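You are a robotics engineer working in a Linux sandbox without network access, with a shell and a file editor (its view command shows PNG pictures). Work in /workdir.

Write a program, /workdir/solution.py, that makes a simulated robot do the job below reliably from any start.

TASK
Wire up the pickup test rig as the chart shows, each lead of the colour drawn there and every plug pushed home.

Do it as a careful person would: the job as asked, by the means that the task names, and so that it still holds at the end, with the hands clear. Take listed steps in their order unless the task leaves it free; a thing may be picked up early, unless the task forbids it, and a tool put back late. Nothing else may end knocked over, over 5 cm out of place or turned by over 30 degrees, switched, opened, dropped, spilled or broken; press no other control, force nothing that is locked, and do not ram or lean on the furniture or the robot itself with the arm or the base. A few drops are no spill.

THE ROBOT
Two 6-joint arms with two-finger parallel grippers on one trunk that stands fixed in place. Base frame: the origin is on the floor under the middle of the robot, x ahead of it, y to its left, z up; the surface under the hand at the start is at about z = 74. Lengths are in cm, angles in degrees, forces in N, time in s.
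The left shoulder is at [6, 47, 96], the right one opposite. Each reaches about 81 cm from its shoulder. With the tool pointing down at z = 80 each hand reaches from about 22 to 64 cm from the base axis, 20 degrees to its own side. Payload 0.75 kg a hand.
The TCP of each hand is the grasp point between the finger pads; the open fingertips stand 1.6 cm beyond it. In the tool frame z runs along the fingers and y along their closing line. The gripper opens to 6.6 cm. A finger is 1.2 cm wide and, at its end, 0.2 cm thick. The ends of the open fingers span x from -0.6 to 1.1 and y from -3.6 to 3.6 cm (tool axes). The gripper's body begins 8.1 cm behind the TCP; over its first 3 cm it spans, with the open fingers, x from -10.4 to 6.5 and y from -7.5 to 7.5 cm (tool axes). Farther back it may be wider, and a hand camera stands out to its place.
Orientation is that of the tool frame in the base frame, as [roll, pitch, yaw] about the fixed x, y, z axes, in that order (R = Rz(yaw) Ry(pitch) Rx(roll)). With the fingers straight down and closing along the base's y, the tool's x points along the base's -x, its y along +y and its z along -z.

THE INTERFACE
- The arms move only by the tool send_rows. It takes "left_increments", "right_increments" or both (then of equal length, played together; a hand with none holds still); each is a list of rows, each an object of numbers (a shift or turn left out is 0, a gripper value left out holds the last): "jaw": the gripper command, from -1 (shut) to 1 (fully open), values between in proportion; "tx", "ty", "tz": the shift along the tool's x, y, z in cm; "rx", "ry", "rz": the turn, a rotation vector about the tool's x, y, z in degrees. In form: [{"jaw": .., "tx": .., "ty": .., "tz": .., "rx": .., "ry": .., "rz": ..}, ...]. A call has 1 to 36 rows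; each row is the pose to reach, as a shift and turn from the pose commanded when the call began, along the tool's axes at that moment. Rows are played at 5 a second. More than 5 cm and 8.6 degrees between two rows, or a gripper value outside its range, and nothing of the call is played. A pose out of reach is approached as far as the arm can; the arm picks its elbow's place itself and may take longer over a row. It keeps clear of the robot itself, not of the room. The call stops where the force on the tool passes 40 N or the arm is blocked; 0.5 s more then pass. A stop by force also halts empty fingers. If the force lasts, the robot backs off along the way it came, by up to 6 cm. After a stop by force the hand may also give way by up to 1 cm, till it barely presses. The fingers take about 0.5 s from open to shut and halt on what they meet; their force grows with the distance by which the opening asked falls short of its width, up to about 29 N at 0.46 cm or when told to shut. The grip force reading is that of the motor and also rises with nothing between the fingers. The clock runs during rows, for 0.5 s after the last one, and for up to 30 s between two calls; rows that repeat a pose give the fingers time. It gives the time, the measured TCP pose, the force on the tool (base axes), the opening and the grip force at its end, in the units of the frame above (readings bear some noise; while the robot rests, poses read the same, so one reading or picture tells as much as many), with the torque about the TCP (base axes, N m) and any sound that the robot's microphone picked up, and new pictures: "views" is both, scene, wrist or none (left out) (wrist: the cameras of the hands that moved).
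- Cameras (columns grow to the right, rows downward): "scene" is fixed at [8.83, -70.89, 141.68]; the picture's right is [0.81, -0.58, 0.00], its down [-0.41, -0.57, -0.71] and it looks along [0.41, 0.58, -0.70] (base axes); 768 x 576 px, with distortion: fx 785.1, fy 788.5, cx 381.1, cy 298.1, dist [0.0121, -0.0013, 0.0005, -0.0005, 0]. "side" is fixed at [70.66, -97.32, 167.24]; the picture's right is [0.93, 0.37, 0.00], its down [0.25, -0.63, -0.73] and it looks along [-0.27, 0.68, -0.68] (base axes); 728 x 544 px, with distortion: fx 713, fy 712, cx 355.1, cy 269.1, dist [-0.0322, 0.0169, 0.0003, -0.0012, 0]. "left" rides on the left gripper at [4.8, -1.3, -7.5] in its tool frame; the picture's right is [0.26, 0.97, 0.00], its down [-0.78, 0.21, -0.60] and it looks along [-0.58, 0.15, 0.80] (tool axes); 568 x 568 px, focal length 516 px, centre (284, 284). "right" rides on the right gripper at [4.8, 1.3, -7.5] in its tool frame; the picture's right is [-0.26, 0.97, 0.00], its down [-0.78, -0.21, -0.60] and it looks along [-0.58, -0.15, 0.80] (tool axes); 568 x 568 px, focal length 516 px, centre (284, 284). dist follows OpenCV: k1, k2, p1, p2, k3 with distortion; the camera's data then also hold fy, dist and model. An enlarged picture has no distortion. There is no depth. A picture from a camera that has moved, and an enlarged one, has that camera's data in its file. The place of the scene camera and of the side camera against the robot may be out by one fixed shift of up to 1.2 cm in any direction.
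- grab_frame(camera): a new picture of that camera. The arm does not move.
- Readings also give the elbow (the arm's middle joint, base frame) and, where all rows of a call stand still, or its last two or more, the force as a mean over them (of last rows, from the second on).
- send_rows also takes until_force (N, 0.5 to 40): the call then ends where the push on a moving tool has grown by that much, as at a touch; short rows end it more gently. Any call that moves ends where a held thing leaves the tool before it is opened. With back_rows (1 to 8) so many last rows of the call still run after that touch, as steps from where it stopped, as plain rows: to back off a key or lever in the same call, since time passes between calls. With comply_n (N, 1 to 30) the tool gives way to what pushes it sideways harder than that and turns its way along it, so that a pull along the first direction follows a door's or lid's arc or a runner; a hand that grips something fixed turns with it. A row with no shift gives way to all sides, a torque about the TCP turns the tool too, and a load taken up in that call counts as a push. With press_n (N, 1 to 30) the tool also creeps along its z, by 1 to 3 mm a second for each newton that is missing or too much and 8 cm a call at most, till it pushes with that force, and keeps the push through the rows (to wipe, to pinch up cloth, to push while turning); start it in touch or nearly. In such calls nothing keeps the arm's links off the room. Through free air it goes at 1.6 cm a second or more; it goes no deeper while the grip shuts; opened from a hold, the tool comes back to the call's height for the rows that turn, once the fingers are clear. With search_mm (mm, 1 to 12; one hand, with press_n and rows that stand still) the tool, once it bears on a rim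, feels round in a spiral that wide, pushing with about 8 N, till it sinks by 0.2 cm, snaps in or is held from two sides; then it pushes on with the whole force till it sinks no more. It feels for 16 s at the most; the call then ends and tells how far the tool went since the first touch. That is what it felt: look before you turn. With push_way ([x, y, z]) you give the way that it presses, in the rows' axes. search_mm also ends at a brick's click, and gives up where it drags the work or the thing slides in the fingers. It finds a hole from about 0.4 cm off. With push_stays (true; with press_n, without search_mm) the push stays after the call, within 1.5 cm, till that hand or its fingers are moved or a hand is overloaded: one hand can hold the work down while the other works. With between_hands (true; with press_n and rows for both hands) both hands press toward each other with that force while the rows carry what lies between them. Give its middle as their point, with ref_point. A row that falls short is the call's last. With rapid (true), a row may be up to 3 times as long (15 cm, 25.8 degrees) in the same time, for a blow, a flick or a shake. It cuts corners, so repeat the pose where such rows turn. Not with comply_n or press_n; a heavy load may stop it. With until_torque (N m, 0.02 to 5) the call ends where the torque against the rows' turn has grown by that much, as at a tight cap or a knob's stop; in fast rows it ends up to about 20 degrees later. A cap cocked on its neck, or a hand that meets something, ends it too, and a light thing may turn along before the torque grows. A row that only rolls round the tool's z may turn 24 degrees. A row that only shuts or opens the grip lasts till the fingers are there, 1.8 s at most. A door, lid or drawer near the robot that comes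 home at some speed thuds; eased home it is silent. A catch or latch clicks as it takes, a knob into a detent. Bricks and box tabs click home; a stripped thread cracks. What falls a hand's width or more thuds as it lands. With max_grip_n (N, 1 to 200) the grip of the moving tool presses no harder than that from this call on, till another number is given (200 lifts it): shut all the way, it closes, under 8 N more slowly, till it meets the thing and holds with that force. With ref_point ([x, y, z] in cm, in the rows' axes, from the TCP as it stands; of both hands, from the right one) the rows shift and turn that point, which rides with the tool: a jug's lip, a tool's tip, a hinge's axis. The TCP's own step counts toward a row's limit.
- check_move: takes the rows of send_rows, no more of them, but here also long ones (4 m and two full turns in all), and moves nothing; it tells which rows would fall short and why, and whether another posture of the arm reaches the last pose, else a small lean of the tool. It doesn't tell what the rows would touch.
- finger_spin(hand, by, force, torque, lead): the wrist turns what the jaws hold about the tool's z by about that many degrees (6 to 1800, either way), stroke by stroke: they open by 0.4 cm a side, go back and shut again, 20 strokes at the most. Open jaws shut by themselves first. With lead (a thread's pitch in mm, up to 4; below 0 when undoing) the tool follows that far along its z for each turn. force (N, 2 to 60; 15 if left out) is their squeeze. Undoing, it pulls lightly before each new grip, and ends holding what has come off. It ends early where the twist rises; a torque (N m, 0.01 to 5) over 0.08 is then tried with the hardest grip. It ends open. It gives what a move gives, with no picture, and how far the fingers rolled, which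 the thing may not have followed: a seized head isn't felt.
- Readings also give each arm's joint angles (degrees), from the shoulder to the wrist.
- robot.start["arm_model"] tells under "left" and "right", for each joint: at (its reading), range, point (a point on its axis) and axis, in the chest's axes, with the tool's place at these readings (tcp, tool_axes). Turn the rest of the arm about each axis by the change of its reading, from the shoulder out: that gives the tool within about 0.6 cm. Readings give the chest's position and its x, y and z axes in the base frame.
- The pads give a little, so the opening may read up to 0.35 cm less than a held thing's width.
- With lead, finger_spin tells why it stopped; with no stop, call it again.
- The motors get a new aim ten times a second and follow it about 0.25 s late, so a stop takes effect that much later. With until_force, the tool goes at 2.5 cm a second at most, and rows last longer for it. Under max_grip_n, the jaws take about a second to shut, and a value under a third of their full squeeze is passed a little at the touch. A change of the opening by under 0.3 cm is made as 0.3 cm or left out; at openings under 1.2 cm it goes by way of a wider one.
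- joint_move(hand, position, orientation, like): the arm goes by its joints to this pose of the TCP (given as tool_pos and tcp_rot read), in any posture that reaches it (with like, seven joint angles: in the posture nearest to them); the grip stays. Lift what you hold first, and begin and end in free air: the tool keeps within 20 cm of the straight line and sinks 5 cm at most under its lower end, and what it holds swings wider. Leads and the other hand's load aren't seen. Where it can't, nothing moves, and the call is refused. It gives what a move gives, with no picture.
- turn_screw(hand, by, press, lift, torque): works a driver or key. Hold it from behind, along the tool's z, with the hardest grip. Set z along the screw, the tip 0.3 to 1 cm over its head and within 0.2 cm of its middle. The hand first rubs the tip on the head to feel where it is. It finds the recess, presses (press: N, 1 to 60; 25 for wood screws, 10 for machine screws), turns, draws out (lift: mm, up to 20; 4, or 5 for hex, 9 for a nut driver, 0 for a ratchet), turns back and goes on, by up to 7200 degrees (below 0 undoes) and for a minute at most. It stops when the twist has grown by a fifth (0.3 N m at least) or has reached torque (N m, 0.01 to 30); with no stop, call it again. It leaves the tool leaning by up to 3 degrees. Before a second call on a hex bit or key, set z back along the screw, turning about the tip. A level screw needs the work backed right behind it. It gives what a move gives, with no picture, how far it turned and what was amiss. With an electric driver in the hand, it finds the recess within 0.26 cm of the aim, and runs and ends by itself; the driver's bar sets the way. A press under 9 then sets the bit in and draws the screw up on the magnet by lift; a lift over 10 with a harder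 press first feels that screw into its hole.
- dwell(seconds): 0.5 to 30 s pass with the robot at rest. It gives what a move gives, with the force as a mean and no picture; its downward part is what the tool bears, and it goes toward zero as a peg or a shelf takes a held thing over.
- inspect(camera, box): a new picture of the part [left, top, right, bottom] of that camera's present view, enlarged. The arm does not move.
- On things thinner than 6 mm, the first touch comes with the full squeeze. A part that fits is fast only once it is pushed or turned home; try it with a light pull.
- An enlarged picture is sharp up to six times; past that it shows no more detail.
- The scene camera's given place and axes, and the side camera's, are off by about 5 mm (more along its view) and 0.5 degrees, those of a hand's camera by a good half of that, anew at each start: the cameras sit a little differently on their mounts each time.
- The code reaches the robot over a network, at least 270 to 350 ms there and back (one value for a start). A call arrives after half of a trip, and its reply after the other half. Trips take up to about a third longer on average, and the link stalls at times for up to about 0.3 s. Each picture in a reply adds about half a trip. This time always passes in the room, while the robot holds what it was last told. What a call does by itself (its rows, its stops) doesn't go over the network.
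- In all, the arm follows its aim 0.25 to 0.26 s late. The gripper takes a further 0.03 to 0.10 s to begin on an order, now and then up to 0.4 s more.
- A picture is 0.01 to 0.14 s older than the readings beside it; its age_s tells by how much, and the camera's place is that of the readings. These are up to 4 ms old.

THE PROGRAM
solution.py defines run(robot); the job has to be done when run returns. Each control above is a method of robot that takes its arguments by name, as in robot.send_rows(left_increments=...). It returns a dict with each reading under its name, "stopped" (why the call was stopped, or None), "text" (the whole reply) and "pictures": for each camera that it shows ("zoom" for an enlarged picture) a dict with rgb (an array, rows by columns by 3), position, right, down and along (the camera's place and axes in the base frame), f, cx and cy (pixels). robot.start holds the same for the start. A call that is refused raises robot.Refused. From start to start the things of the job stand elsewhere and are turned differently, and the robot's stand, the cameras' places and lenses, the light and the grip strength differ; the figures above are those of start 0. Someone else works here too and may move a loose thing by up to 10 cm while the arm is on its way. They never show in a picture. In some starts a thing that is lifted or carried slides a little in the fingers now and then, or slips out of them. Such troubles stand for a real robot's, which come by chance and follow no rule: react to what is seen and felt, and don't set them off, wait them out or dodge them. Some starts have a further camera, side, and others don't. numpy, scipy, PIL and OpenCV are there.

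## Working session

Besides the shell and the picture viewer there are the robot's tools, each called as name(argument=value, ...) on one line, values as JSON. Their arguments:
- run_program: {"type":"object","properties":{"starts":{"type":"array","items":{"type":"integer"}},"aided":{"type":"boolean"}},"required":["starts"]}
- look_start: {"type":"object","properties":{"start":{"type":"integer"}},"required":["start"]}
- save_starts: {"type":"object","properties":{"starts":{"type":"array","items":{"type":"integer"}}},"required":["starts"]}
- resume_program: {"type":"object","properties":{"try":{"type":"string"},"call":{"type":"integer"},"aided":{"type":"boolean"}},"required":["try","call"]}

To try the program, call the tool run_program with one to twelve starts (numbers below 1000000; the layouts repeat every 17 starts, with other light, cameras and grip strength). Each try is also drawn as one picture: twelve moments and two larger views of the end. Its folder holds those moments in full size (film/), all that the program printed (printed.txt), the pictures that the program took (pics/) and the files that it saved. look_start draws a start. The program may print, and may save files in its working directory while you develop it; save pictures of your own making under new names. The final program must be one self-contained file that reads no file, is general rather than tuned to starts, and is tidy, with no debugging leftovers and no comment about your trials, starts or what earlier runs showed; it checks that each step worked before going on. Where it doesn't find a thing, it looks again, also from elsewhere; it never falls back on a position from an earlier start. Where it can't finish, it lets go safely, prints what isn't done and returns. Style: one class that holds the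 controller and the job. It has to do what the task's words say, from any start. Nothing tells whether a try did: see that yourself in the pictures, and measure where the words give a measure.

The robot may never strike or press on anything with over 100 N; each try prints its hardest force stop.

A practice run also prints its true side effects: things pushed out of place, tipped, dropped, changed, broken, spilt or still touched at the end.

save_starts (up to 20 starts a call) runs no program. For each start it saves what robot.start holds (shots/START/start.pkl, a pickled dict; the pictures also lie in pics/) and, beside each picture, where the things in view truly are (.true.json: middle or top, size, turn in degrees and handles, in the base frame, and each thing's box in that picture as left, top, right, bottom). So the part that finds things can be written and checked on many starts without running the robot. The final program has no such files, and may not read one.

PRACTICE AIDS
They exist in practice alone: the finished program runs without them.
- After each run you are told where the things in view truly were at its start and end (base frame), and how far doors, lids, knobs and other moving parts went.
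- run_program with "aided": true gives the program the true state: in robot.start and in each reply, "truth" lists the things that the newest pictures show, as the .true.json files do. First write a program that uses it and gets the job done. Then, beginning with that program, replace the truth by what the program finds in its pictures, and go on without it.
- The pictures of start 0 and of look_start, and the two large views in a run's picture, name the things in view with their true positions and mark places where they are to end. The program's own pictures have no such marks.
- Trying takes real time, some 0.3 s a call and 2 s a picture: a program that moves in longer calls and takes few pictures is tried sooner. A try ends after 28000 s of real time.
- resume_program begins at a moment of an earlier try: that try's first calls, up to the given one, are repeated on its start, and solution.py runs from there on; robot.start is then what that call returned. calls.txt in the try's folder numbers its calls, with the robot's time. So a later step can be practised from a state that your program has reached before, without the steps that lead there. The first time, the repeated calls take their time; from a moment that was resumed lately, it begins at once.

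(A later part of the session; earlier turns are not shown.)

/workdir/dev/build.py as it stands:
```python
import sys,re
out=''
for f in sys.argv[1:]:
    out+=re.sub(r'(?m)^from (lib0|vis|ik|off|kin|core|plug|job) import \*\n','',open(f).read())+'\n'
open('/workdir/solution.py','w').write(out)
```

```bash
cd /workdir/src; wc -l *.py; sed -n 1,420p c_class.py
```

```text
   267 a_base.py
   366 b_vision.py
     5 build.py
   974 c_class.py
    57 d_dev.py
     8 ed.py
     6 off.py
    22 t1.py
    23 t2.py
     6 t3.py
     7 t4.py
    15 t5.py
    23 t6.py
    15 t7.py
    18 t8.py
    10 t9.py
     4 x_full.py
    10 x_look.py
    34 x_push.py
    27 x_sab.py
    12 x_tmp.py
    12 x_tone.py
    18 x_unplug.py
    11 x_watch.py
    18 x_yel.py
  1968 total

# ---------------------------------------------------------------- the controller and the job

class Wiring:
    """Drives both arms and does the job. A step that did not work raises RuntimeError."""

    def __init__(self, robot):
        self.robot, self.reading = robot, {}
        # An arm's grasp is 'plug', 'cord' or None; its plug is the pose of the nearest plug in the tool frame.
        # Askew marks a hold that is no good for plugging in.
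        self.arms = {hand: SimpleNamespace(bias=np.zeros(6), way=np.zeros(6), errors=np.zeros(18), tips=np.zeros(3),
                                           sightings=[], wood=None, grasp=None, plug=None, askew=False)
                     for hand in SIDE}
        self.read(robot.start)
        for hand, arm in self.arms.items():
            arm.command = arm.q + sag(hand, arm.q)
            arm.mounts = [inverse(forward(hand, arm.q)) @ make_view(robot.start['pictures'][hand]).T]
        self.rig = self.lead = None
        self.holes = {}  # sockets with a plug in them, and where their holes were felt
        self.home = set()  # those whose plug has snapped in
        self.lanes = {}  # for each hand, the x at which it last took a lead off the table
        self.snapped = False

    # ------------------------------------------------------------ readings

    def call(self, control, **arguments):
        reply = getattr(self.robot, control)(**arguments)
        for sound in re.findall(r'\b(?:snap|pop)\b', reply['text']):
            self.snapped = sound == 'snap'
        if 'time' in reply:
            self.read(reply)
        return reply

    def read(self, reply):
        """Keeps the readings. The joint angles are made finer by the tool's pose."""
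        self.reading = reply
        weights = np.repeat([100, 30], 3)
        for hand, arm in self.arms.items():
            q = np.delete(reply[hand + '_joint angles'], 2)
            R = Rotation.from_euler('xyz', reply[hand + '_tcp_rot'], degrees=True).as_matrix()
            miss = twist(forward(hand, q), pose(R, reply[hand + '_tool_pos']))
            arm.q = q + np.linalg.lstsq(np.r_[jacobian(hand, q) * weights[:, None], 30 * np.eye(6)],
                                        np.r_[miss * weights, np.zeros(6)], rcond=None)[0]
            arm.width, arm.squeeze = reply[hand + '_gripper_width'], reply[hand + '_grip_force']

    def tool(self, hand, q=None):
        """The true pose of the tool, now or in another posture."""
        arm = self.arms[hand]
        return stand(arm.errors) @ forward(hand, (arm.q if q is None else q) + arm.errors[:6]) @ pose(p=arm.tips)

    def at(self, hand, point=GRASP):
        return moved(self.tool(hand), point)

    def look(self, hand, reply=None):
        """What a hand's camera sees, with the true poses of the camera and the tool."""
        arm = self.arms[hand]
        view = make_view((reply or self.call('grab_frame', camera=hand))['pictures'][hand])
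        view.q, view.mount = arm.q, inverse(forward(hand, arm.q)) @ view.T
        view.width, view.wood = arm.width, arm.wood
        arm.mounts.append(view.mount)
        view.T = true_camera(hand, view, arm.errors)
        view.tool = view.T @ inverse(np.median(arm.mounts, 0) @ offset(arm.errors[6:12])) @ pose(p=arm.tips)
        self.keep(view, hand)  #dev
        return view

    def check(self, hand):
        """Makes sure that the hand has the plug or the cord that it took."""
        arm, grasp = self.arms[hand], self.arms[hand].grasp
        if grasp == 'plug' and .8 < arm.width < 1.5 and arm.squeeze > 8:
            return
        if grasp == 'cord' and arm.width < .8 and cord_in_fingers(self.look(hand), self.lead.colour) > .45:
            return
        arm.grasp = None
        raise RuntimeError(f'the {hand} hand does not have the {grasp}')

    # ------------------------------------------------------------ planning

    def socket(self, name):
        return np.r_[self.rig + SOCKETS[name], TOP]

    def sockets(self):
        return np.array([self.socket(name) for name in SOCKETS])

    def clearance(self, points):
        """How far points stay from the rig, its plugs and the chart. The table may be touched."""
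        (x, y), z = (points[:, :2] - self.rig).T, points[:, 2]
        boxes = BOXES + [(*SOCKETS[name], .7, .7, TOP + 4) for name in self.holes]
        gaps = [np.max([abs(x - bx) - dx, abs(y - by) - dy, z - top], 0) for bx, by, dx, dy, top in boxes]
        chart = np.max([(16 + (z - TABLE) / 2 - x) * .9, abs(y) - 21, z - 102], 0)
        return np.min(gaps + [chart, z - TABLE + 1])

    def solve(self, hand, R, p, point=GRASP, near=None, reach=59.8, gap=.5):
        """The posture that brings a point of the tool to p, or None."""
        arm = self.arms[hand]
        qs, stretch = postures(hand, inverse(stand(arm.errors)) @ pose(R, p - R @ (point + arm.tips)))
        qs = [q for q in qs - arm.errors[:6] if 15 < stretch < reach and (q > LOWEST).all() and (q < HIGHEST).all()]
        near = arm.q if near is None else near
        q = min(qs, key=lambda q: abs(q - near) @ [0, 0, 0, 1, 1, .5], default=None)
        return q if qs and platform_gap(hand, q) > gap else None

    def place(self, hand, q, p, point, elbow=24):
        """Posture q with its three big joints turned so that a point of the tool is at p, or as near to it as the
        least bend of the elbow allows."""
        q = q.copy()
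        for _ in range(8):
            miss = p - moved(self.tool(hand, q), point)
            if length(miss) < .002:
                break
            J = jacobian(hand, q, point)[:3, :3]
            q[:3] += np.linalg.solve(J.T @ J + 1e-4 * np.eye(3), J.T @ miss).clip(-12, 12)
            q[2] = max(q[2], elbow)
        return q

    def within_reach(self, hand, R, p, point=GRASP):
        """p, drawn toward the shoulder till the hand reaches it."""
        while self.solve(hand, R, p, point, reach=59) is None and length((p - SHOULDER[hand]) * LEVEL) > 50:
            p = p - unit((p - SHOULDER[hand]) * LEVEL) / 2
        return p

    def route(self, hand, goal, point=GRASP, via=(), turned_at=1):
        """Postures up to the goal: a point of the tool goes straight from via to via while the wrist turns evenly."""
        start = q = self.arms[hand].q
        corners = np.array([self.at(hand, point), *via, moved(self.tool(hand, goal), point)])
        marks = np.r_[0, np.cumsum(length(np.diff(corners, axis=0)) + 1e-6)]
        count = int(max(marks[-1] / 1.5, abs(goal - start)[3:].max() / 4 / turned_at, 1))
        path = []
        for part in np.arange(1, count) / count:
            wrist = (start + (goal - start) * min(part / turned_at, 1))[3:]
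            q = self.place(hand, np.r_[q[:3], wrist], between(corners, part * marks[-1], marks), point)
            path.append(q)
        return path + [goal]

    def path(self, hand, R, p, point=GRASP, via=(), near=None, turned_at=1):
        goal = self.solve(hand, R, p, point, near)
        if goal is None:
            raise RuntimeError(f'the {hand} hand does not reach that far')
        return self.route(hand, goal, point, via, turned_at)

    # ------------------------------------------------------------ moving

    def play(self, commands, width=None, hold=1, **options):
        """Sends each hand's joint commands as rows."""
        commands = {hand: [*path] + [path[-1]] * hold for hand, path in commands.items()}
        jaw = {} if width is None else {'jaw': 2 * width / OPEN - 1}
        for start in range(0, len(next(iter(commands.values()))), 36):
            parts = {hand: path[start:start + 36] for hand, path in commands.items()}
            reply = self.call('send_rows', **options, **{
                hand + '_increments': [{**row(hand, self.arms[hand].command, q), **jaw} for q in part]
                for hand, part in parts.items()})
            cut = reply['stopped'] or 'out of reach' in reply['text']
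            for hand, part in parts.items():
                self.arms[hand].command = self.arms[hand].q if cut else part[-1]
            if reply['stopped']:
                raise RuntimeError(reply['stopped'])
            if cut:
                break
        return reply

    def steer(self, hand, commands, **options):
        """Plays commands one to a row, with more rows where a step is too long."""
        rows = []
        for a, b in zip([self.arms[hand].command, *commands], commands):
            rows += list(np.linspace(a, b, int(rows_needed(hand, [a, b], 3.5)[0]) + 2)[1:])
        return self.play({hand: rows}, **options)

    def travel(self, paths, width=None, pace=3.5, hold=1, **options):
        """Takes the hands along their postures. Commands lead by the sag and the friction; the rest is learned."""
        commands, moving = {}, {}
        for hand, path in paths.items():
            arm = self.arms[hand]
            last, led = arm.q, []
            for q in path:
                moves = abs(q - last) > [.02, .03, .03, .25, .15, .25]
                arm.way, last = np.where(moves, np.sign(q - last), arm.way), np.where(moves, q, last)
                led.append(q + sag(hand, q) + arm.way * FRICTION + arm.bias)
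            moving[hand] = last != arm.q
            commands[hand] = np.where(moving[hand], [arm.command, *led], arm.command)
        reply = self.play(paced(commands, pace), width, hold, **options)
        for hand, path in paths.items():
            arm = self.arms[hand]
            if abs(arm.q - path[-1]).max() < 6 and 'out of reach' not in reply['text']:
                rest = arm.command - arm.q - sag(hand, arm.q) - arm.way * FRICTION
                arm.bias = np.where(moving[hand], rest.clip(-1, 1), arm.bias)
        return reply

    def goto(self, hand, R, p, point=GRASP, via=(), near=None, turned_at=1, **options):
        return self.travel({hand: self.path(hand, R, p, point, via, near, turned_at)}, **options)

    def swing_to(self, hand, goal, **options):
        """Goes by the joints, high above the table."""
        q = self.arms[hand].q
        return self.travel({hand: np.linspace(q, goal, int(abs(goal - q).max() / 4) + 2)[1:]}, **options)

    def shift(self, hand, step, **options):
        goal = self.place(hand, self.arms[hand].q, self.at(hand) + step, GRASP, 32)
        self.travel({hand: self.route(hand, goal)}, **options)

    def settle(self, hand, p, point, tolerance, tries=2):
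        for _ in range(tries):
            if length(p - self.at(hand, point)) > tolerance:
                self.travel({hand: [self.place(hand, self.arms[hand].q, p, point)]})

    def grip(self, hand, width):
        self.play({hand: [self.arms[hand].command]}, width, 2)
        return self.arms[hand].width

    def bear(self, hand, q, point=GRASP, force=0 * UP):
        """Takes posture q and pushes there with this force."""
        arm = self.arms[hand]
        arm.way = np.sign(q - arm.q) * (abs(q - arm.q) > .1)
        command = q + sag(hand, q) + arm.bias + arm.way * FRICTION + strain(hand, q, point, force)
        self.steer(hand, np.linspace(arm.command, command, 4)[1:])

    def ease(self, hand):
        self.bear(hand, self.arms[hand].q)

    def park(self, hand):
        goal = self.solve(hand, lean(0, 0), np.array([36, 62 * SIDE[hand], 104]), near=NEUTRAL)
        for _ in range(3):
            self.swing_to(hand, goal, pace=4.5)
            if abs(self.arms[hand].q - goal).max() < 10:
                return
        raise RuntimeError(f'the {hand} arm does not get out of the way')

    def let_go(self, hand):
        """Opens, and draws the fingers back the way they point."""
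        self.arms[hand].grasp = None
        self.grip(hand, 3)
        back = -self.tool(hand)[:3, 2]
        self.shift(hand, back * 6)
        self.shift(hand, back * LEVEL * 8 + UP * np.clip(106 - self.at(hand)[2], 0, 20))

    def withdraw(self, hand):
        if abs(self.at(hand)[1]) < 55 or self.at(hand)[2] < 100:
            self.let_go(hand)
            self.park(hand)

    def make_way(self, hand, p):
        """Takes the other hand away if it is near the place where this one is to work."""
        if (self.at(OTHER[hand]) - p)[1] * SIDE[hand] > -27:
            self.withdraw(OTHER[hand])

    # ------------------------------------------------------------ getting to know the rig and the arms

    def rig_in(self, view):
        """The rig's middle as this view has it, or None."""
        rough = rough_rig(view)
        spots, sockets = empty_sockets(view, rough), np.array([(*rough + p, TOP) for p in SOCKETS.values()])
        known, seen = match_sockets(view, sockets, spots, 3)
        say('rig', rough, len(known))  #dev
        return rough + (hit(view, spots[seen, :2], TOP) - sockets[known]).mean(0)[:2] if len(known) > 4 else None

    def find_rig(self):
        """Finds the rig roughly: in the fixed cameras, or else in those of the hands."""
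        cameras = [name for name in ('scene', 'side') if name in self.robot.start['pictures']]
        places = [self.rig_in(make_view(self.call('grab_frame', camera=name)['pictures'][name])) for name in cameras]
        for hand, x in product(SIDE, (42, 35)):
            if all(place is None for place in places):
                view = self.view_of(hand, np.array([x, 4 * SIDE[hand], TOP]), 42, 0, STEEP)
                places.append(view and self.rig_in(view))
                self.park(hand)
        places = [place for place in places if place is not None]
        if not places:
            raise RuntimeError('the rig is not to be seen')
        self.rig = np.mean(places, 0)

    def view_of(self, hand, aim, distance, swivel, tilts):
        """Looks at the aim, with the first of these tilts that the arm reaches."""
        mount = self.arms[hand].mounts[0]
        for tilt in tilts:
            R = lean(azimuth_of(aim - SHOULDER[hand]) + swivel * SIDE[hand], tilt)
            q = self.solve(hand, R, aim, moved(mount, UP * distance), NEUTRAL, 58.5)
            if q is not None:
                return self.look(hand, self.swing_to(hand, q, width=OPEN, hold=2, views='wrist'))
        return None

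    def fit_errors(self, hand):
        """Fits the errors of the joints, of the camera's mount and of the arm's stand to the sockets seen so far."""
        arm, sockets = self.arms[hand], self.sockets()

        def misses(errors):
            pixels = np.concatenate([project(view, sockets[known], true_camera(hand, view, errors)) - spots
                                     for view, known, spots in arm.sightings]).ravel()
            return np.r_[np.sign(pixels) * np.sqrt(8 * np.log1p(pixels ** 2 / 2)), errors / LIKELY_ERRORS]

        arm.errors = least_squares(misses, arm.errors, method='lm').x

    def calibrate(self, hand):
        """Looks at the empty sockets from many sides, and at the hand's own fingertips."""
        arm, middle, views = self.arms[hand], np.r_[self.rig, TOP], []
        nearer = unit((SHOULDER[hand] - middle) * LEVEL)
        for swivel, tilt in ((0, 0), (-50, -12), (-100, -28), (0, 18), (50, -12), (100, -28), (25, 8), (-25, 8)):
            view = next(filter(None, (self.view_of(hand, middle + nearer * back, 27, swivel, [tilt])
                                      for back in range(2, 15, 3))), None)
            if view:
                views.append(view)
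                spots = empty_sockets(view, self.rig)
                known, seen = match_sockets(view, self.sockets(), spots, (14, 9, 9, 4)[min(len(arm.sightings), 3)])
                say('  learn', hand, view.n, len(known))  #dev
                if len(known) > 3:
                    arm.sightings.append((view, known, spots[seen, :2]))
                    self.fit_errors(hand)
            if len(arm.sightings) == 6:
                break
        if len(arm.sightings) < 4:
            raise RuntimeError(f'the {hand} camera does not find the sockets')
        beside = np.r_[self.rig + (0, 27 * SIDE[hand]), TABLE]
        views = [self.view_of(hand, beside + (dx, 0, 0), 34, 0, STEEP) for dx in (-6, 6)] + views
        arm.wood, arm.tips = wood_colour(views[:2]), fingertip_shift(views)
        say('tips', hand, arm.tips, 'errors', arm.errors)  #dev

    def prepare(self):
        for hand, arm in self.arms.items():
            self.park(hand)
            T = forward(hand, arm.command)
            self.call('joint_move', hand=hand, position=T[:3, 3].tolist(), like=np.insert(arm.command, 2, 0).tolist(),
                      orientation=Rotation.from_matrix(T[:3, :3]).as_euler('xyz', degrees=True).tolist())
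        self.find_rig()
        for hand in SIDE:
            self.calibrate(hand)
            self.park(hand)
        shift = np.mean([arm.errors[15:17] for arm in self.arms.values()], 0)
        self.rig -= shift
        for arm in self.arms.values():
            arm.errors[15:17] -= shift
        say('rig', self.rig, shift)  #dev

    # ------------------------------------------------------------ picking a lead up

    def search_table(self, hand, out):
        """The plugs of the lead's colour that lie on the table on this hand's side."""
        aims = [np.r_[self.rig + (dx, out * SIDE[hand]), TABLE] for dx in (-13, 0, 13)]
        self.make_way(hand, aims[1])
        views = list(filter(None, (self.view_of(hand, aim, 34, 0, STEEP) for aim in aims)))
        points = grid(np.r_[self.rig + (2, 33 * SIDE[hand]), TABLE + .6], (29, 15, 0), .3)
        say('  table views', [v.n for v in views])  #dev
        return find_plugs(views, self.lead.colour, points[points[:, 0] > 19.5], FLAT_AXES, .5, FLAT) if views else []

    def views_of_rig(self):
        """Both hands in turn look down on the rig."""
        views = []
        for hand in SIDE:
            self.withdraw(OTHER[hand])
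            aims = [np.r_[self.rig + (dx, dy * SIDE[hand]), TOP] for dx, dy in ((-9, 10), (9, 10), (7, -3), (-7, -3))]
            views += filter(None, (self.view_of(hand, aim, 34, 0, STEEP) for aim in aims))
            self.park(hand)
        say('  rig views', [v.n for v in views])  #dev
        return views

    def search_rig(self):
        """The loose plugs of the lead's colour on the rig or beside it, however they lie."""
        points = grid(np.r_[self.rig, TABLE + 5], (24, 22, 4.4), .4)
        points = points[points[:, 0] > 22]
        if self.lead.colour == 'black':
            x, y = (points[:, :2] - self.rig).T
            points = points[(abs(x - 13.5) > 1.8) | (abs(y) > 15.5)]  # the pickups' bars are black too
        for hole in self.holes.values():
            points = points[length((points - hole) * [1, 1, .3]) > 1.2]
        return find_plugs(self.views_of_rig(), self.lead.colour, points, ALL_AXES, .42)

    def hold_for(self, hand, plug):
        """The best way for a hand to come down on a lying plug: its cost and the tool's orientation. The hand may
        come askew, since the shutting fingers turn the plug. A hold that is no good for plugging in costs more."""
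        ways, handed_over = [], hand == self.lead.helper and not self.lead.shared
        for skew, roll, tilt in product(range(-35, 36, 5), range(0, 360, 5), range(TILT, 131, 20)):
            along = turn(UP * skew) @ plug.axis
            closing = turn(along * roll) @ unit(np.cross(along, UP) + 1e-6)
            if abs(closing[2]) < .4:
                detour = 4 * handed_over + (6 + tilt / 30) * (tilt != TILT)
                ways.append((abs(skew) / 10 + abs(closing[2]) * 16 + detour, grasp_frame(along, closing, tilt)))
        for cost, R in sorted(ways, key=lambda way: way[0]):
            T = pose(R, plug.middle - R @ TABLE_GRASP)
            if (all(self.solve(hand, R, plug.middle + UP * z, TABLE_GRASP, reach=59.3) is not None for z in (0, 6))
                    and self.clearance(moved(T, HAND)) > .8
                    and self.clearance(moved(T, finger_points(2.2)) + UP * .65) > 0):
                return cost, R
        return np.inf, None

    def opening_for(self, view, plug, closing):
        """How wide to open, and how far to go aside, so that the fingers take this plug but no neighbour."""
        faces = dict.fromkeys((-1, 1), 1.7 if self.clearance(plug.middle[None]) > 1.5 else 1.2)
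        points = grid(plug.middle, (4, 4, 0), .25)
        for other in [other for colour in PIN for other in find_plugs([view], colour, points, FLAT_AXES, .45, FLAT)]:
            gap = (other.middle - plug.middle) @ closing
            if abs(gap) > .8 and abs((other.middle - plug.middle) @ plug.axis) < 2.5:
                faces[np.sign(gap)] = min(faces[np.sign(gap)], max(.6, abs(gap) / 2 - .1))
        return faces[1] + faces[-1], closing * (faces[1] - faces[-1]) / 2

    def shut(self, hand, grasp, plug):
        """Takes a plug or its cord, and keeps where the plug is in the tool frame."""
        arm, tool = self.arms[hand], self.tool(hand)
        middle, axis = moved(inverse(tool), plug.middle), plug.axis @ tool[:3, :3]
        self.grip(hand, 0)
        if grasp == 'plug':
            middle, axis = middle * [1, 0, 1], unit(axis * [1, 0, 1])
            arm.askew = abs(tilt_of(axis) - TILT) > 13
        arm.grasp, arm.plug = grasp, SimpleNamespace(middle=middle, axis=axis)

    def pick(self, hand, plug):
        """Looks at a lying plug from close by, comes down till the fingertips bear lightly, and lifts it."""
        width, aside, toward_camera = 3.4, 0, unit(self.arms[hand].mounts[0][:3, 3] * [1, 0, 1])
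        for lift in (6, 2.5):
            R = self.hold_for(hand, plug)[1]
            if R is None:
                raise RuntimeError('the plug lies out of reach')
            way = dict(via=[plug.middle + UP * 16], near=NEUTRAL, turned_at=.7) if lift == 6 else {}
            p = self.within_reach(hand, R, plug.middle + aside + unit(UP + R @ toward_camera) * lift, TABLE_GRASP)
            view = self.look(hand, self.goto(hand, R, p, TABLE_GRASP, **way, width=width, hold=2, views='wrist'))
            axes = [turn(UP * angle) @ plug.axis for angle in range(-45, 46, 15)]
            found = find_plugs([view], self.lead.colour, grid(plug.middle, (1.7, 1.7, 0), .2), axes, .4, FLAT)
            say('  pick view', view.n, [(p.middle - plug.middle, round(p.score, 2)) for p in found])  #dev
            if not found:
                raise RuntimeError('the plug is no longer there')
            plug = max(found, key=lambda other: other.score - .2 * length(other.middle - plug.middle))
            if lift == 6:
                width, aside = self.opening_for(view, plug, unit(R[:, 1] * LEVEL))
        aim = plug.middle - plug.axis * .1 + aside
        self.settle(hand, aim + UP, TABLE_GRASP, .1)
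        self.settle(hand, aim, TABLE_GRASP, .15, 1)
        self.bear(hand, self.place(hand, self.arms[hand].q, aim - UP * .3, TABLE_GRASP), TABLE_GRASP, -3 * UP)
```

```bash
cd /workdir/src; cat a_base.py; cat d_dev.py; cat x_full.py; cat build.py; cat ed.py
```

```text
"""Wires up the pickup test rig with two arms.

For each lead one hand picks up a plug, and the other pinches the cord near the second plug, so that this hangs
ready. The first hand puts its plug in, takes the hanging one and puts that in too. Where the two sockets lie side by
side, each hand takes one plug and puts it in. The hand cameras find the things and check the steps; a hole is found
by sight and touch, and a plug is home when it has snapped in.
Lengths are in cm, angles in degrees, forces in N.
"""
import re
from contextlib import suppress
from functools import partial
from itertools import product
from types import SimpleNamespace

import cv2
import numpy as np
from scipy.ndimage import maximum_filter
from scipy.optimize import least_squares
from scipy.spatial.transform import Rotation

# The chart: colour, the two sockets, and the hand on whose side they lie. Far sockets come first.
CHART = [('yellow', 'middle pickup', 'selector middle', 'left'),
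         ('blue', 'neck pickup', 'selector neck', 'left'),
         ('green', 'bridge pickup', 'selector bridge', 'right'),
         ('black', 'tone out', 'amp in', 'left'),
         ('black', 'tone in', 'volume out', 'right'),
         ('black', 'selector out', 'volume in', 'right'),
         ('red', 'battery', 'amp power', 'left')]
PIN = {'yellow': 1.4, 'blue': 1.4, 'green': 1.4, 'black': 1.4, 'red': 1.0}
BODY = 1.3  # half the length of a plug's body

# The rig, from its middle. A box is its x, y, half length, half width and top.
TABLE, TOP = 74.0, 78.2
SOCKETS = {'neck pickup': (10.6, 11), 'middle pickup': (10.6, 0), 'bridge pickup': (10.6, -11),
           'selector neck': (0, 3.6), 'selector middle': (0, -1.2), 'selector bridge': (0, -6),
           'selector out': (0, -12), 'battery': (0, 12.5), 'amp power': (-10.8, 13.4), 'amp in': (-10.8, 8.6),
           'tone out': (-10.8, 2.4), 'tone in': (-10.8, -2.4), 'volume out': (-10.8, -8.6), 'volume in': (-10.8, -13.4)}
BOXES = [(0, 0, 16.5, 17.5, 75.2), (0, -4.4, 3.5, 10.9, TOP), (0, 12.5, 3.5, 3.1, TOP)] + [
    (x, y, length, width, top) for y in (-11, 0, 11)
    for x, length, width, top in ((-10.5, 3.6, 4.7, TOP), (10.8, 3.7, 4.7, TOP), (13.5, .9, 3.6, TOP + 1))]

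# The arms. Joint vectors leave out the third reading, which never moves.
SIDE = {'left': 1, 'right': -1}
OTHER = {'left': 'right', 'right': 'left'}
SHOULDER = {'left': np.array([6, 47, 96.]), 'right': np.array([6, -47, 96.])}
FACING = {'left': -70, 'right': 70}  # the azimuth in which a hand points when it works with the other one
SENSE = {'left': np.array([-1, 1, 1, -1, 1, -1]), 'right': np.ones(6)}
UPPER_ARM, FOREARM, HAND_LENGTH = np.array([5.955, 0, 30]), 30.0, 19.975
LOWEST, HIGHEST = np.array([-171, -100, 6, -171, -101, -171]), np.array([171, 67.5, 174, 171, 122, 171])
NEUTRAL = np.array([0, 0, 0, 0, 60, 0])
STIFFNESS = np.array([1.8, 5.3, 4.6, 1, 1, .5])  # N m for each degree between command and joint
FRICTION = np.array([.1, .68, .42, .2, .22, .25])  # degrees that a moving joint trails its command
SAG = np.array([0, -.14, -.11, -.8, -.3, 0])  # degrees of command for each N m of weight
DOWNWARD = np.array([1, 1, -1, 0, 0, 0])  # the way that the big joints slide in a stroke
LIKELY_ERRORS = np.array([.5, .25, .25, 3, 3, 3,  # of the joints' readings
                          .25, .25, .25, .3, .3, .3,  # of the camera's mount: turn and shift
                          .3, .3, .7, 3, 3, 1])  # of the arm's stand against the rig
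STEEP = (-25, -15, -5, 5, 15)  # tilts of the tool at which its camera looks down

# Pushes on a plug: the force, and by how much the hand rocks back and rolls aside. A plug goes home only when it
# stands straight, and the load tends to tip it forward.
FIRST_PUSHES = ((6, 3, 0), (9, 5, 1), (9, 9, 1), (9, 0, 0), (11, 5, -1))
HOME_PUSHES = ((11, 5, 1), (13, 8, 1), (13, 3, 1), (14, 11, 1), (14, 6, 3), (15, 0, 0), (15, 6, -1.5), (16, 14, 1),
               (17, 9, 1), (18, 4, 1), (20, 7, 0), (22, 2, 1))
PULLS = (3, 6, 9, 12, 15, 18, 20, 22, 24, 26, 28, 30, 30)

# Places in the tool frame. A plug is held at TILT to the fingers, its pin on the camera's side; a cord at CORD_TILT.
TILT, CORD_TILT, OPEN = 50, 70, 6.6
GRASP, TABLE_GRASP = np.array([.05, 0, 1]), np.array([.15, 0, 1.25])
PINCH, CORNER = np.array([.2, 0, .4]), np.array([.75, 0, 1.55])
FINGER = ((1.65, -.3, .88, .3), (-1.5, -1, 1.55, 1.3), (-5, -1.6, 2.4, 3.5))  # z, span of x, thickness
HAND = np.array([p for x0, x1, y, z0, z1 in ((-3, 3, 7.6, -11.1, -8.1), (-10.4, 6.5, 2.3, -12, -8.1),
                                             (-1.5, 2, 4.2, -8.1, -4.5), (-3.5, 3.5, 3.5, -20, -12))
                 for p in product(np.linspace(x0, x1, 8), np.linspace(-y, y, 7), (z0, z1))])
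UP, ACROSS, LEVEL = np.array([0, 0, 1.]), np.array([0, 1., 0]), np.array([1, 1, 0.])


# ---------------------------------------------------------------- geometry

def length(v):
    return np.linalg.norm(v, axis=-1)


def unit(v):
    return np.asarray(v, float) / length(v)[..., None]


def turn(degrees):
    """The rotation matrix of a rotation vector."""
    return cv2.Rodrigues(np.radians(np.asarray(degrees, float)))[0]


def pose(R=np.eye(3), p=(0, 0, 0)):
    T = np.eye(4)
    T[:3, :3], T[:3, 3] = R, p
    return T


def inverse(T):
    return pose(T[:3, :3].T, -T[:3, :3].T @ T[:3, 3])


def moved(T, points):
    return np.asarray(points) @ T[:3, :3].T + T[:3, 3]


def twist(A, B):
    """The shift and the turn that lead from pose A to pose B."""
    return np.r_[B[:3, 3] - A[:3, 3], Rotation.from_matrix(B[:3, :3] @ A[:3, :3].T).as_rotvec(degrees=True)]


def heading(azimuth):
    return turn(UP * azimuth)[:, 0]


def azimuth_of(d):
    return np.degrees(np.arctan2(d[1], d[0]))


def tilt_of(axis):
    return np.degrees(np.arctan2(axis[0], axis[2]))


def lean(azimuth, tilt):
    """The tool points toward the azimuth, by tilt from straight down; above 0 the camera is underneath."""
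    return turn(UP * azimuth) @ turn(ACROSS * -tilt) @ np.diag([-1., 1, -1])


def grasp_frame(axis, closing, tilt=TILT):
    """The tool's orientation that has a thing's axis at this tilt to the fingers and closes across it."""
    closing = unit(closing - axis * (closing @ axis))
    return np.c_[np.cross(closing, axis), closing, axis] @ turn(ACROSS * -tilt)


def taking(axis, azimuth, slant):
    """The tool's orientation toward the azimuth in which it takes a hanging plug, rolled by at least this slant."""
    across = heading(azimuth + 90)
    aside = axis @ across
    return grasp_frame(unit(axis + across * np.copysign(max(np.radians(slant) - abs(aside), 0), aside)), across)


def upright(axis, azimuth):
    """The tool's orientation toward the azimuth that has this axis of the tool frame point straight down."""
    across = unit(np.cross(UP, axis))
    return lean(azimuth, 90) @ np.array([axis, across, np.cross(axis, across)])


def slant_of(axis):
    return np.degrees(np.arccos(-axis[2]))


def square_to(axis):
    """Two directions at right angles to each other and to the axis."""
    return np.linalg.svd(axis[None])[2][1:]


def grid(centre, half, step):
    spans = [c + np.arange(-(h // step), h // step + 1) * step for c, h in zip(centre, half)]
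    return np.stack(np.meshgrid(*spans), -1).reshape(-1, 3)


def between(points, at, places):
    """Linear interpolation between the rows of points, which stand at these places."""
    return np.array([np.interp(at, places, column) for column in np.transpose(points)]).T


def finger_points(width):
    """Points on the surface of both fingers at this opening."""
    slices = between(FINGER, np.linspace(0, 2, 7), range(3))
    return np.array([(x, side * (width / 2 + y), z) for side in (-1, 1) for z, x0, x1, thick in slices
                     for x in (x0, x1) for y in (-.04, thick)])


# ---------------------------------------------------------------- the arm's model

def links(hand, q):
    """The joints' axes, a point on each, and the tool's pose."""
    frames = [np.eye(3)]
    for angle, axis in zip(q * SENSE[hand], (UP, ACROSS, ACROSS, UP, ACROSS, UP)):
        frames.append(frames[-1] @ turn(axis * angle))
    axes = np.array([R[:, k] for R, k in zip(frames, (2, 1, 1, 2, 1, 2))]) * SENSE[hand][:, None]
    elbow = SHOULDER[hand] + frames[2] @ UPPER_ARM
    wrist = elbow + frames[3][:, 2] * FOREARM
    return axes, np.repeat([SHOULDER[hand], elbow, wrist], 2, 0), pose(frames[6], wrist + frames[6][:, 2] * HAND_LENGTH)


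def forward(hand, q):
    return links(hand, q)[2]


def postures(hand, T):
    """Both postures of the wrist that give this pose, and how far the wrist is from the shoulder."""
    w = T[:3, 3] - HAND_LENGTH * T[:3, 2] - SHOULDER[hand]
    upper, crook = length(UPPER_ARM), np.arctan2(UPPER_ARM[0], UPPER_ARM[2])
    bend = np.arccos(np.clip((w @ w - upper ** 2 - FOREARM ** 2) / (2 * upper * FOREARM), -1, 1))
    rise = np.arctan2(length(w[:2]), w[2]) - np.arctan2(FOREARM * np.sin(bend), upper + FOREARM * np.cos(bend))
    arm = np.degrees([np.arctan2(w[1], w[0]), rise - crook, bend + crook])
    W = (turn(UP * arm[0]) @ turn(ACROSS * (arm[1] + arm[2]))).T @ T[:3, :3]
    wrist = np.degrees([np.arctan2(W[1, 2], W[0, 2]), np.arccos(np.clip(W[2, 2], -1, 1)),
                        np.arctan2(W[2, 1], -W[2, 0])])
    flipped = (wrist * [1, -1, 1] + [0, 180, 0]) % 360 - 180
    return [np.r_[arm, end] * SENSE[hand] for end in (wrist, flipped)], length(w)


def jacobian(hand, q, point=(0, 0, 0)):
    """The shift of a point of the tool, and the tool's turn, for a degree of each joint."""
    axes, pivots, T = links(hand, q)
    return np.r_[np.radians(np.cross(axes, moved(T, point) - pivots)).T, axes.T]


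def sag(hand, q):
    """What the command has to add to a posture for the arm's own weight."""
    axes, pivots, T = links(hand, q)
    shoulder, elbow, wrist = pivots[::2]
    masses = [(.8, shoulder + .7 * (elbow - shoulder), 1), (.35, elbow + .35 * (wrist - elbow), 2),
              (.42, elbow + .83 * (wrist - elbow), 3), (.75, moved(T, [-.7, 0, -.53 * HAND_LENGTH]), 5)]
    torque = sum((np.cross(place - pivots, -UP * 9.81 * kg) * axes).sum(1) * (np.arange(6) <= last)
                 for kg, place, last in masses)
    return SAG * torque / 100


def strain(hand, q, point, force):
    """What the command has to add to a posture for this point of the tool to push with this force."""
    return np.degrees(jacobian(hand, q, point)[:3].T @ force) / 100 / STIFFNESS


def platform_gap(hand, q):
    """How far the hand stays from the robot's own platform."""
    x, _, z = moved(forward(hand, q), HAND).T
    return np.maximum(x - 17.2, z - 83.5).min()


def offset(x):
    return pose(turn(x[:3]), x[3:])


def stand(errors):
    """The small motion that takes an arm's own frame into that of the rig."""
    middle = pose(p=(45, 0, TOP))
    return middle @ offset(errors[12:]) @ inverse(middle)


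def true_camera(hand, view, errors):
    return stand(errors) @ forward(hand, view.q + errors[:6]) @ view.mount @ offset(errors[6:12])


def row(hand, start, q):
    """The row that leads from one joint command to another."""
    step = twist(pose(), inverse(forward(hand, start)) @ forward(hand, q))
    return dict(zip(('tx', 'ty', 'tz', 'rx', 'ry', 'rz'), step.tolist()))


def rows_needed(hand, path, pace):
    """The share of a row that each step of a path takes, at this many cm to a row."""
    poses = [forward(hand, q) for q in path]
    steps = np.array([twist(A, B) for A, B in zip(poses, poses[1:])])
    return np.max([length(steps[:, :3]) / pace, length(steps[:, 3:]) / 7.5, abs(np.diff(path, axis=0)).max(1) / 12], 0)


def paced(paths, pace):
    """The hands' paths, which run in step, cut into rows that begin and end gently."""
    paths = {hand: between(path, np.linspace(0, 1, 61), np.linspace(0, 1, len(path))) for hand, path in paths.items()}
    marks = np.r_[0, np.cumsum(np.max([rows_needed(hand, path, pace) for hand, path in paths.items()], 0) + 1e-6)]
    cuts = np.linspace(0, marks[-1], int(marks[-1]) + 2)[1:]
    if len(cuts) > 2:
        cuts = np.r_[cuts[0] / 2, cuts[:-1], (cuts[-2] + 2 * cuts[-1]) / 3, cuts[-1]]
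    return {hand: between(path, cuts, marks) for hand, path in paths.items()}


# ---- development only
import pickle, os, re, time, copy
np.set_printoptions(precision=2, suppress=True, linewidth=200)
def say(*a):
    t=re.sub(r'np\.(?:float|int)\d+\(([^)]*)\)',r'\1',' '.join(map(str,a))); t=re.sub(r'array\((\[[^]]*\])\)',r'\1',t); t=re.sub(r'(\.\d\d)\d+',r'\1',t); t=re.sub(r'(?<=\S) +',' ',t).replace('[ ','[').replace(' ,',',')
    with open('say.txt','a') as f: print(t,file=f)
class Dev(Wiring):
    STATE=('arms','rig','holes','home','lead','lanes')
    SHOTS=True
    def __init__(s,robot):
        s.log=[('start',{},s.strip(robot.start))]; s.calls=0; s.nview=0; s.nshot=0; s.fixed={}; s.old=None; s.truth=robot.start.get('truth')
        s.loc=lambda e:e
        for h in SIDE:
            if h not in robot.start.setdefault('pictures',{}): robot.start['pictures'][h]=robot.grab_frame(camera=h)['pictures'][h]; s.calls+=1
        Wiring.__init__(s,robot)
    def strip(s,o):
        o=dict(o); o['pictures']={c:{k:v for k,v in p.items() if k!='rgb'} for c,p in o.get('pictures',{}).items()}; return o
    def call(s,name,**k):
        try: o=Wiring.call(s,name,**k)
        except s.robot.Refused as e: s.calls+=1; raise
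        s.calls+=1; s.log.append((name,k,s.strip(o)))
        if o.get('truth'): s.truth=o['truth']
        if 'time' in o:
            odd=[l[:110] for l in o['text'].split('\n') if 'reach' in l or not l.startswith(('left','right','time','chest','stops so','truth'))]
            if odd and name!='joint_move': say('   TEXT',odd)
        return o
    def keep(s,v,hand):
        s.nview+=1; v.n=s.nview; v.hand=hand; os.makedirs('views',exist_ok=True)
        pickle.dump(dict(v.__dict__,rgb=None,call=s.calls,truth=s.truth),open(f'views/{v.n:03d}.pkl','wb')); cv2.imwrite(f'views/{v.n:03d}.png',v.rgb[:,:,::-1])
    def dump(s):
        d={k:getattr(s,k) for k in s.STATE}; d['arms']={h:SimpleNamespace(**dict(a.__dict__,sightings=[],mounts=a.mounts[:1]+a.mounts[-30:])) for h,a in s.arms.items()}; d['calls']=s.calls
        os.makedirs('states',exist_ok=True); pickle.dump(d,open(f'states/{s.calls:04d}.pkl','wb'))
    def restore(s,f):
        d=pickle.load(open(f,'rb')); s.calls+=d.pop('calls'); s.__dict__.update(d); s.read(s.robot.start); s.old=s.lead; s.prepare=lambda:None
    def resumed(s):
        if s.old is not None and s.old.sockets==s.lead.sockets: s.lead=s.old; s.old=None
    def save(s): pickle.dump(s.log,open('log.pkl','wb'))
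    def shot(s,p=None,half=26,cam='side'):
        if not s.SHOTS: return
        p=np.r_[s.rig,86] if p is None else p
        if cam not in s.fixed:
            try: s.fixed[cam]=make_view(s.call('grab_frame',camera=cam)['pictures'][cam])
            except s.robot.Refused: s.fixed[cam]=None
        if s.fixed[cam] is None: return s.shot(p,half,'scene')
        v=s.fixed[cam]; uv=project(v,p); r=half*v.f[0]/length(p-v.T[:3,3]); H,W=v.rgb.shape[:2]; r=min(r,H/2-1)
        uv=np.clip(uv,r,[W-r,H-r]); im=s.call('inspect',camera=cam,box=[int(x) for x in (*(uv-r),*(uv+r))])['pictures']['zoom']['rgb']
        s.nshot+=1; os.makedirs('shots',exist_ok=True); cv2.imwrite(f'shots/{s.nshot:03d}.png',cv2.resize(im[:,:,::-1],(640,640),interpolation=cv2.INTER_AREA)); say('  shot',s.nshot)
    MOST=4; fails=0
    def regroup(s):
        s.fails+=1
        if s.fails>s.MOST: raise KeyboardInterrupt
        Wiring.regroup(s)
    def work(s):
        try: Wiring.work(s)
        except KeyboardInterrupt: say('CAPPED')
def run(robot):
    s=Dev(robot)
    try: s.work(); say('home',len(s.home),s.reading['time'])
    finally: s.save()
import sys,re
src=''.join(open('/workdir/src/'+f).read() for f in ('a_base.py','b_vision.py','c_class.py'))
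if sys.argv[1]=='final': src=re.sub(r'(?m)^.*#dev\n','',src)
else: src+=open('/workdir/src/d_dev.py').read()+open('/workdir/src/'+sys.argv[1]).read()
open(sys.argv[2] if len(sys.argv)>2 else '/workdir/solution.py','w').write(src)
class Ed:
    def __init__(s,f): s.f='/workdir/src/'+f; s.s=open(s.f).read()
    def rep(s,a,b):
        assert s.s.count(a)==1,(s.s.count(a),a)
        s.s=s.s.replace(a,b); open(s.f,'w').write(s.s)
    def span(s,a,b,new):
        i=s.s.index(a); j=s.s.index(b,i); s.s=s.s[:i]+new+s.s[j:]; open(s.f,'w').write(s.s)
A,B,C=Ed('a_base.py'),Ed('b_vision.py'),Ed('c_class.py')
```

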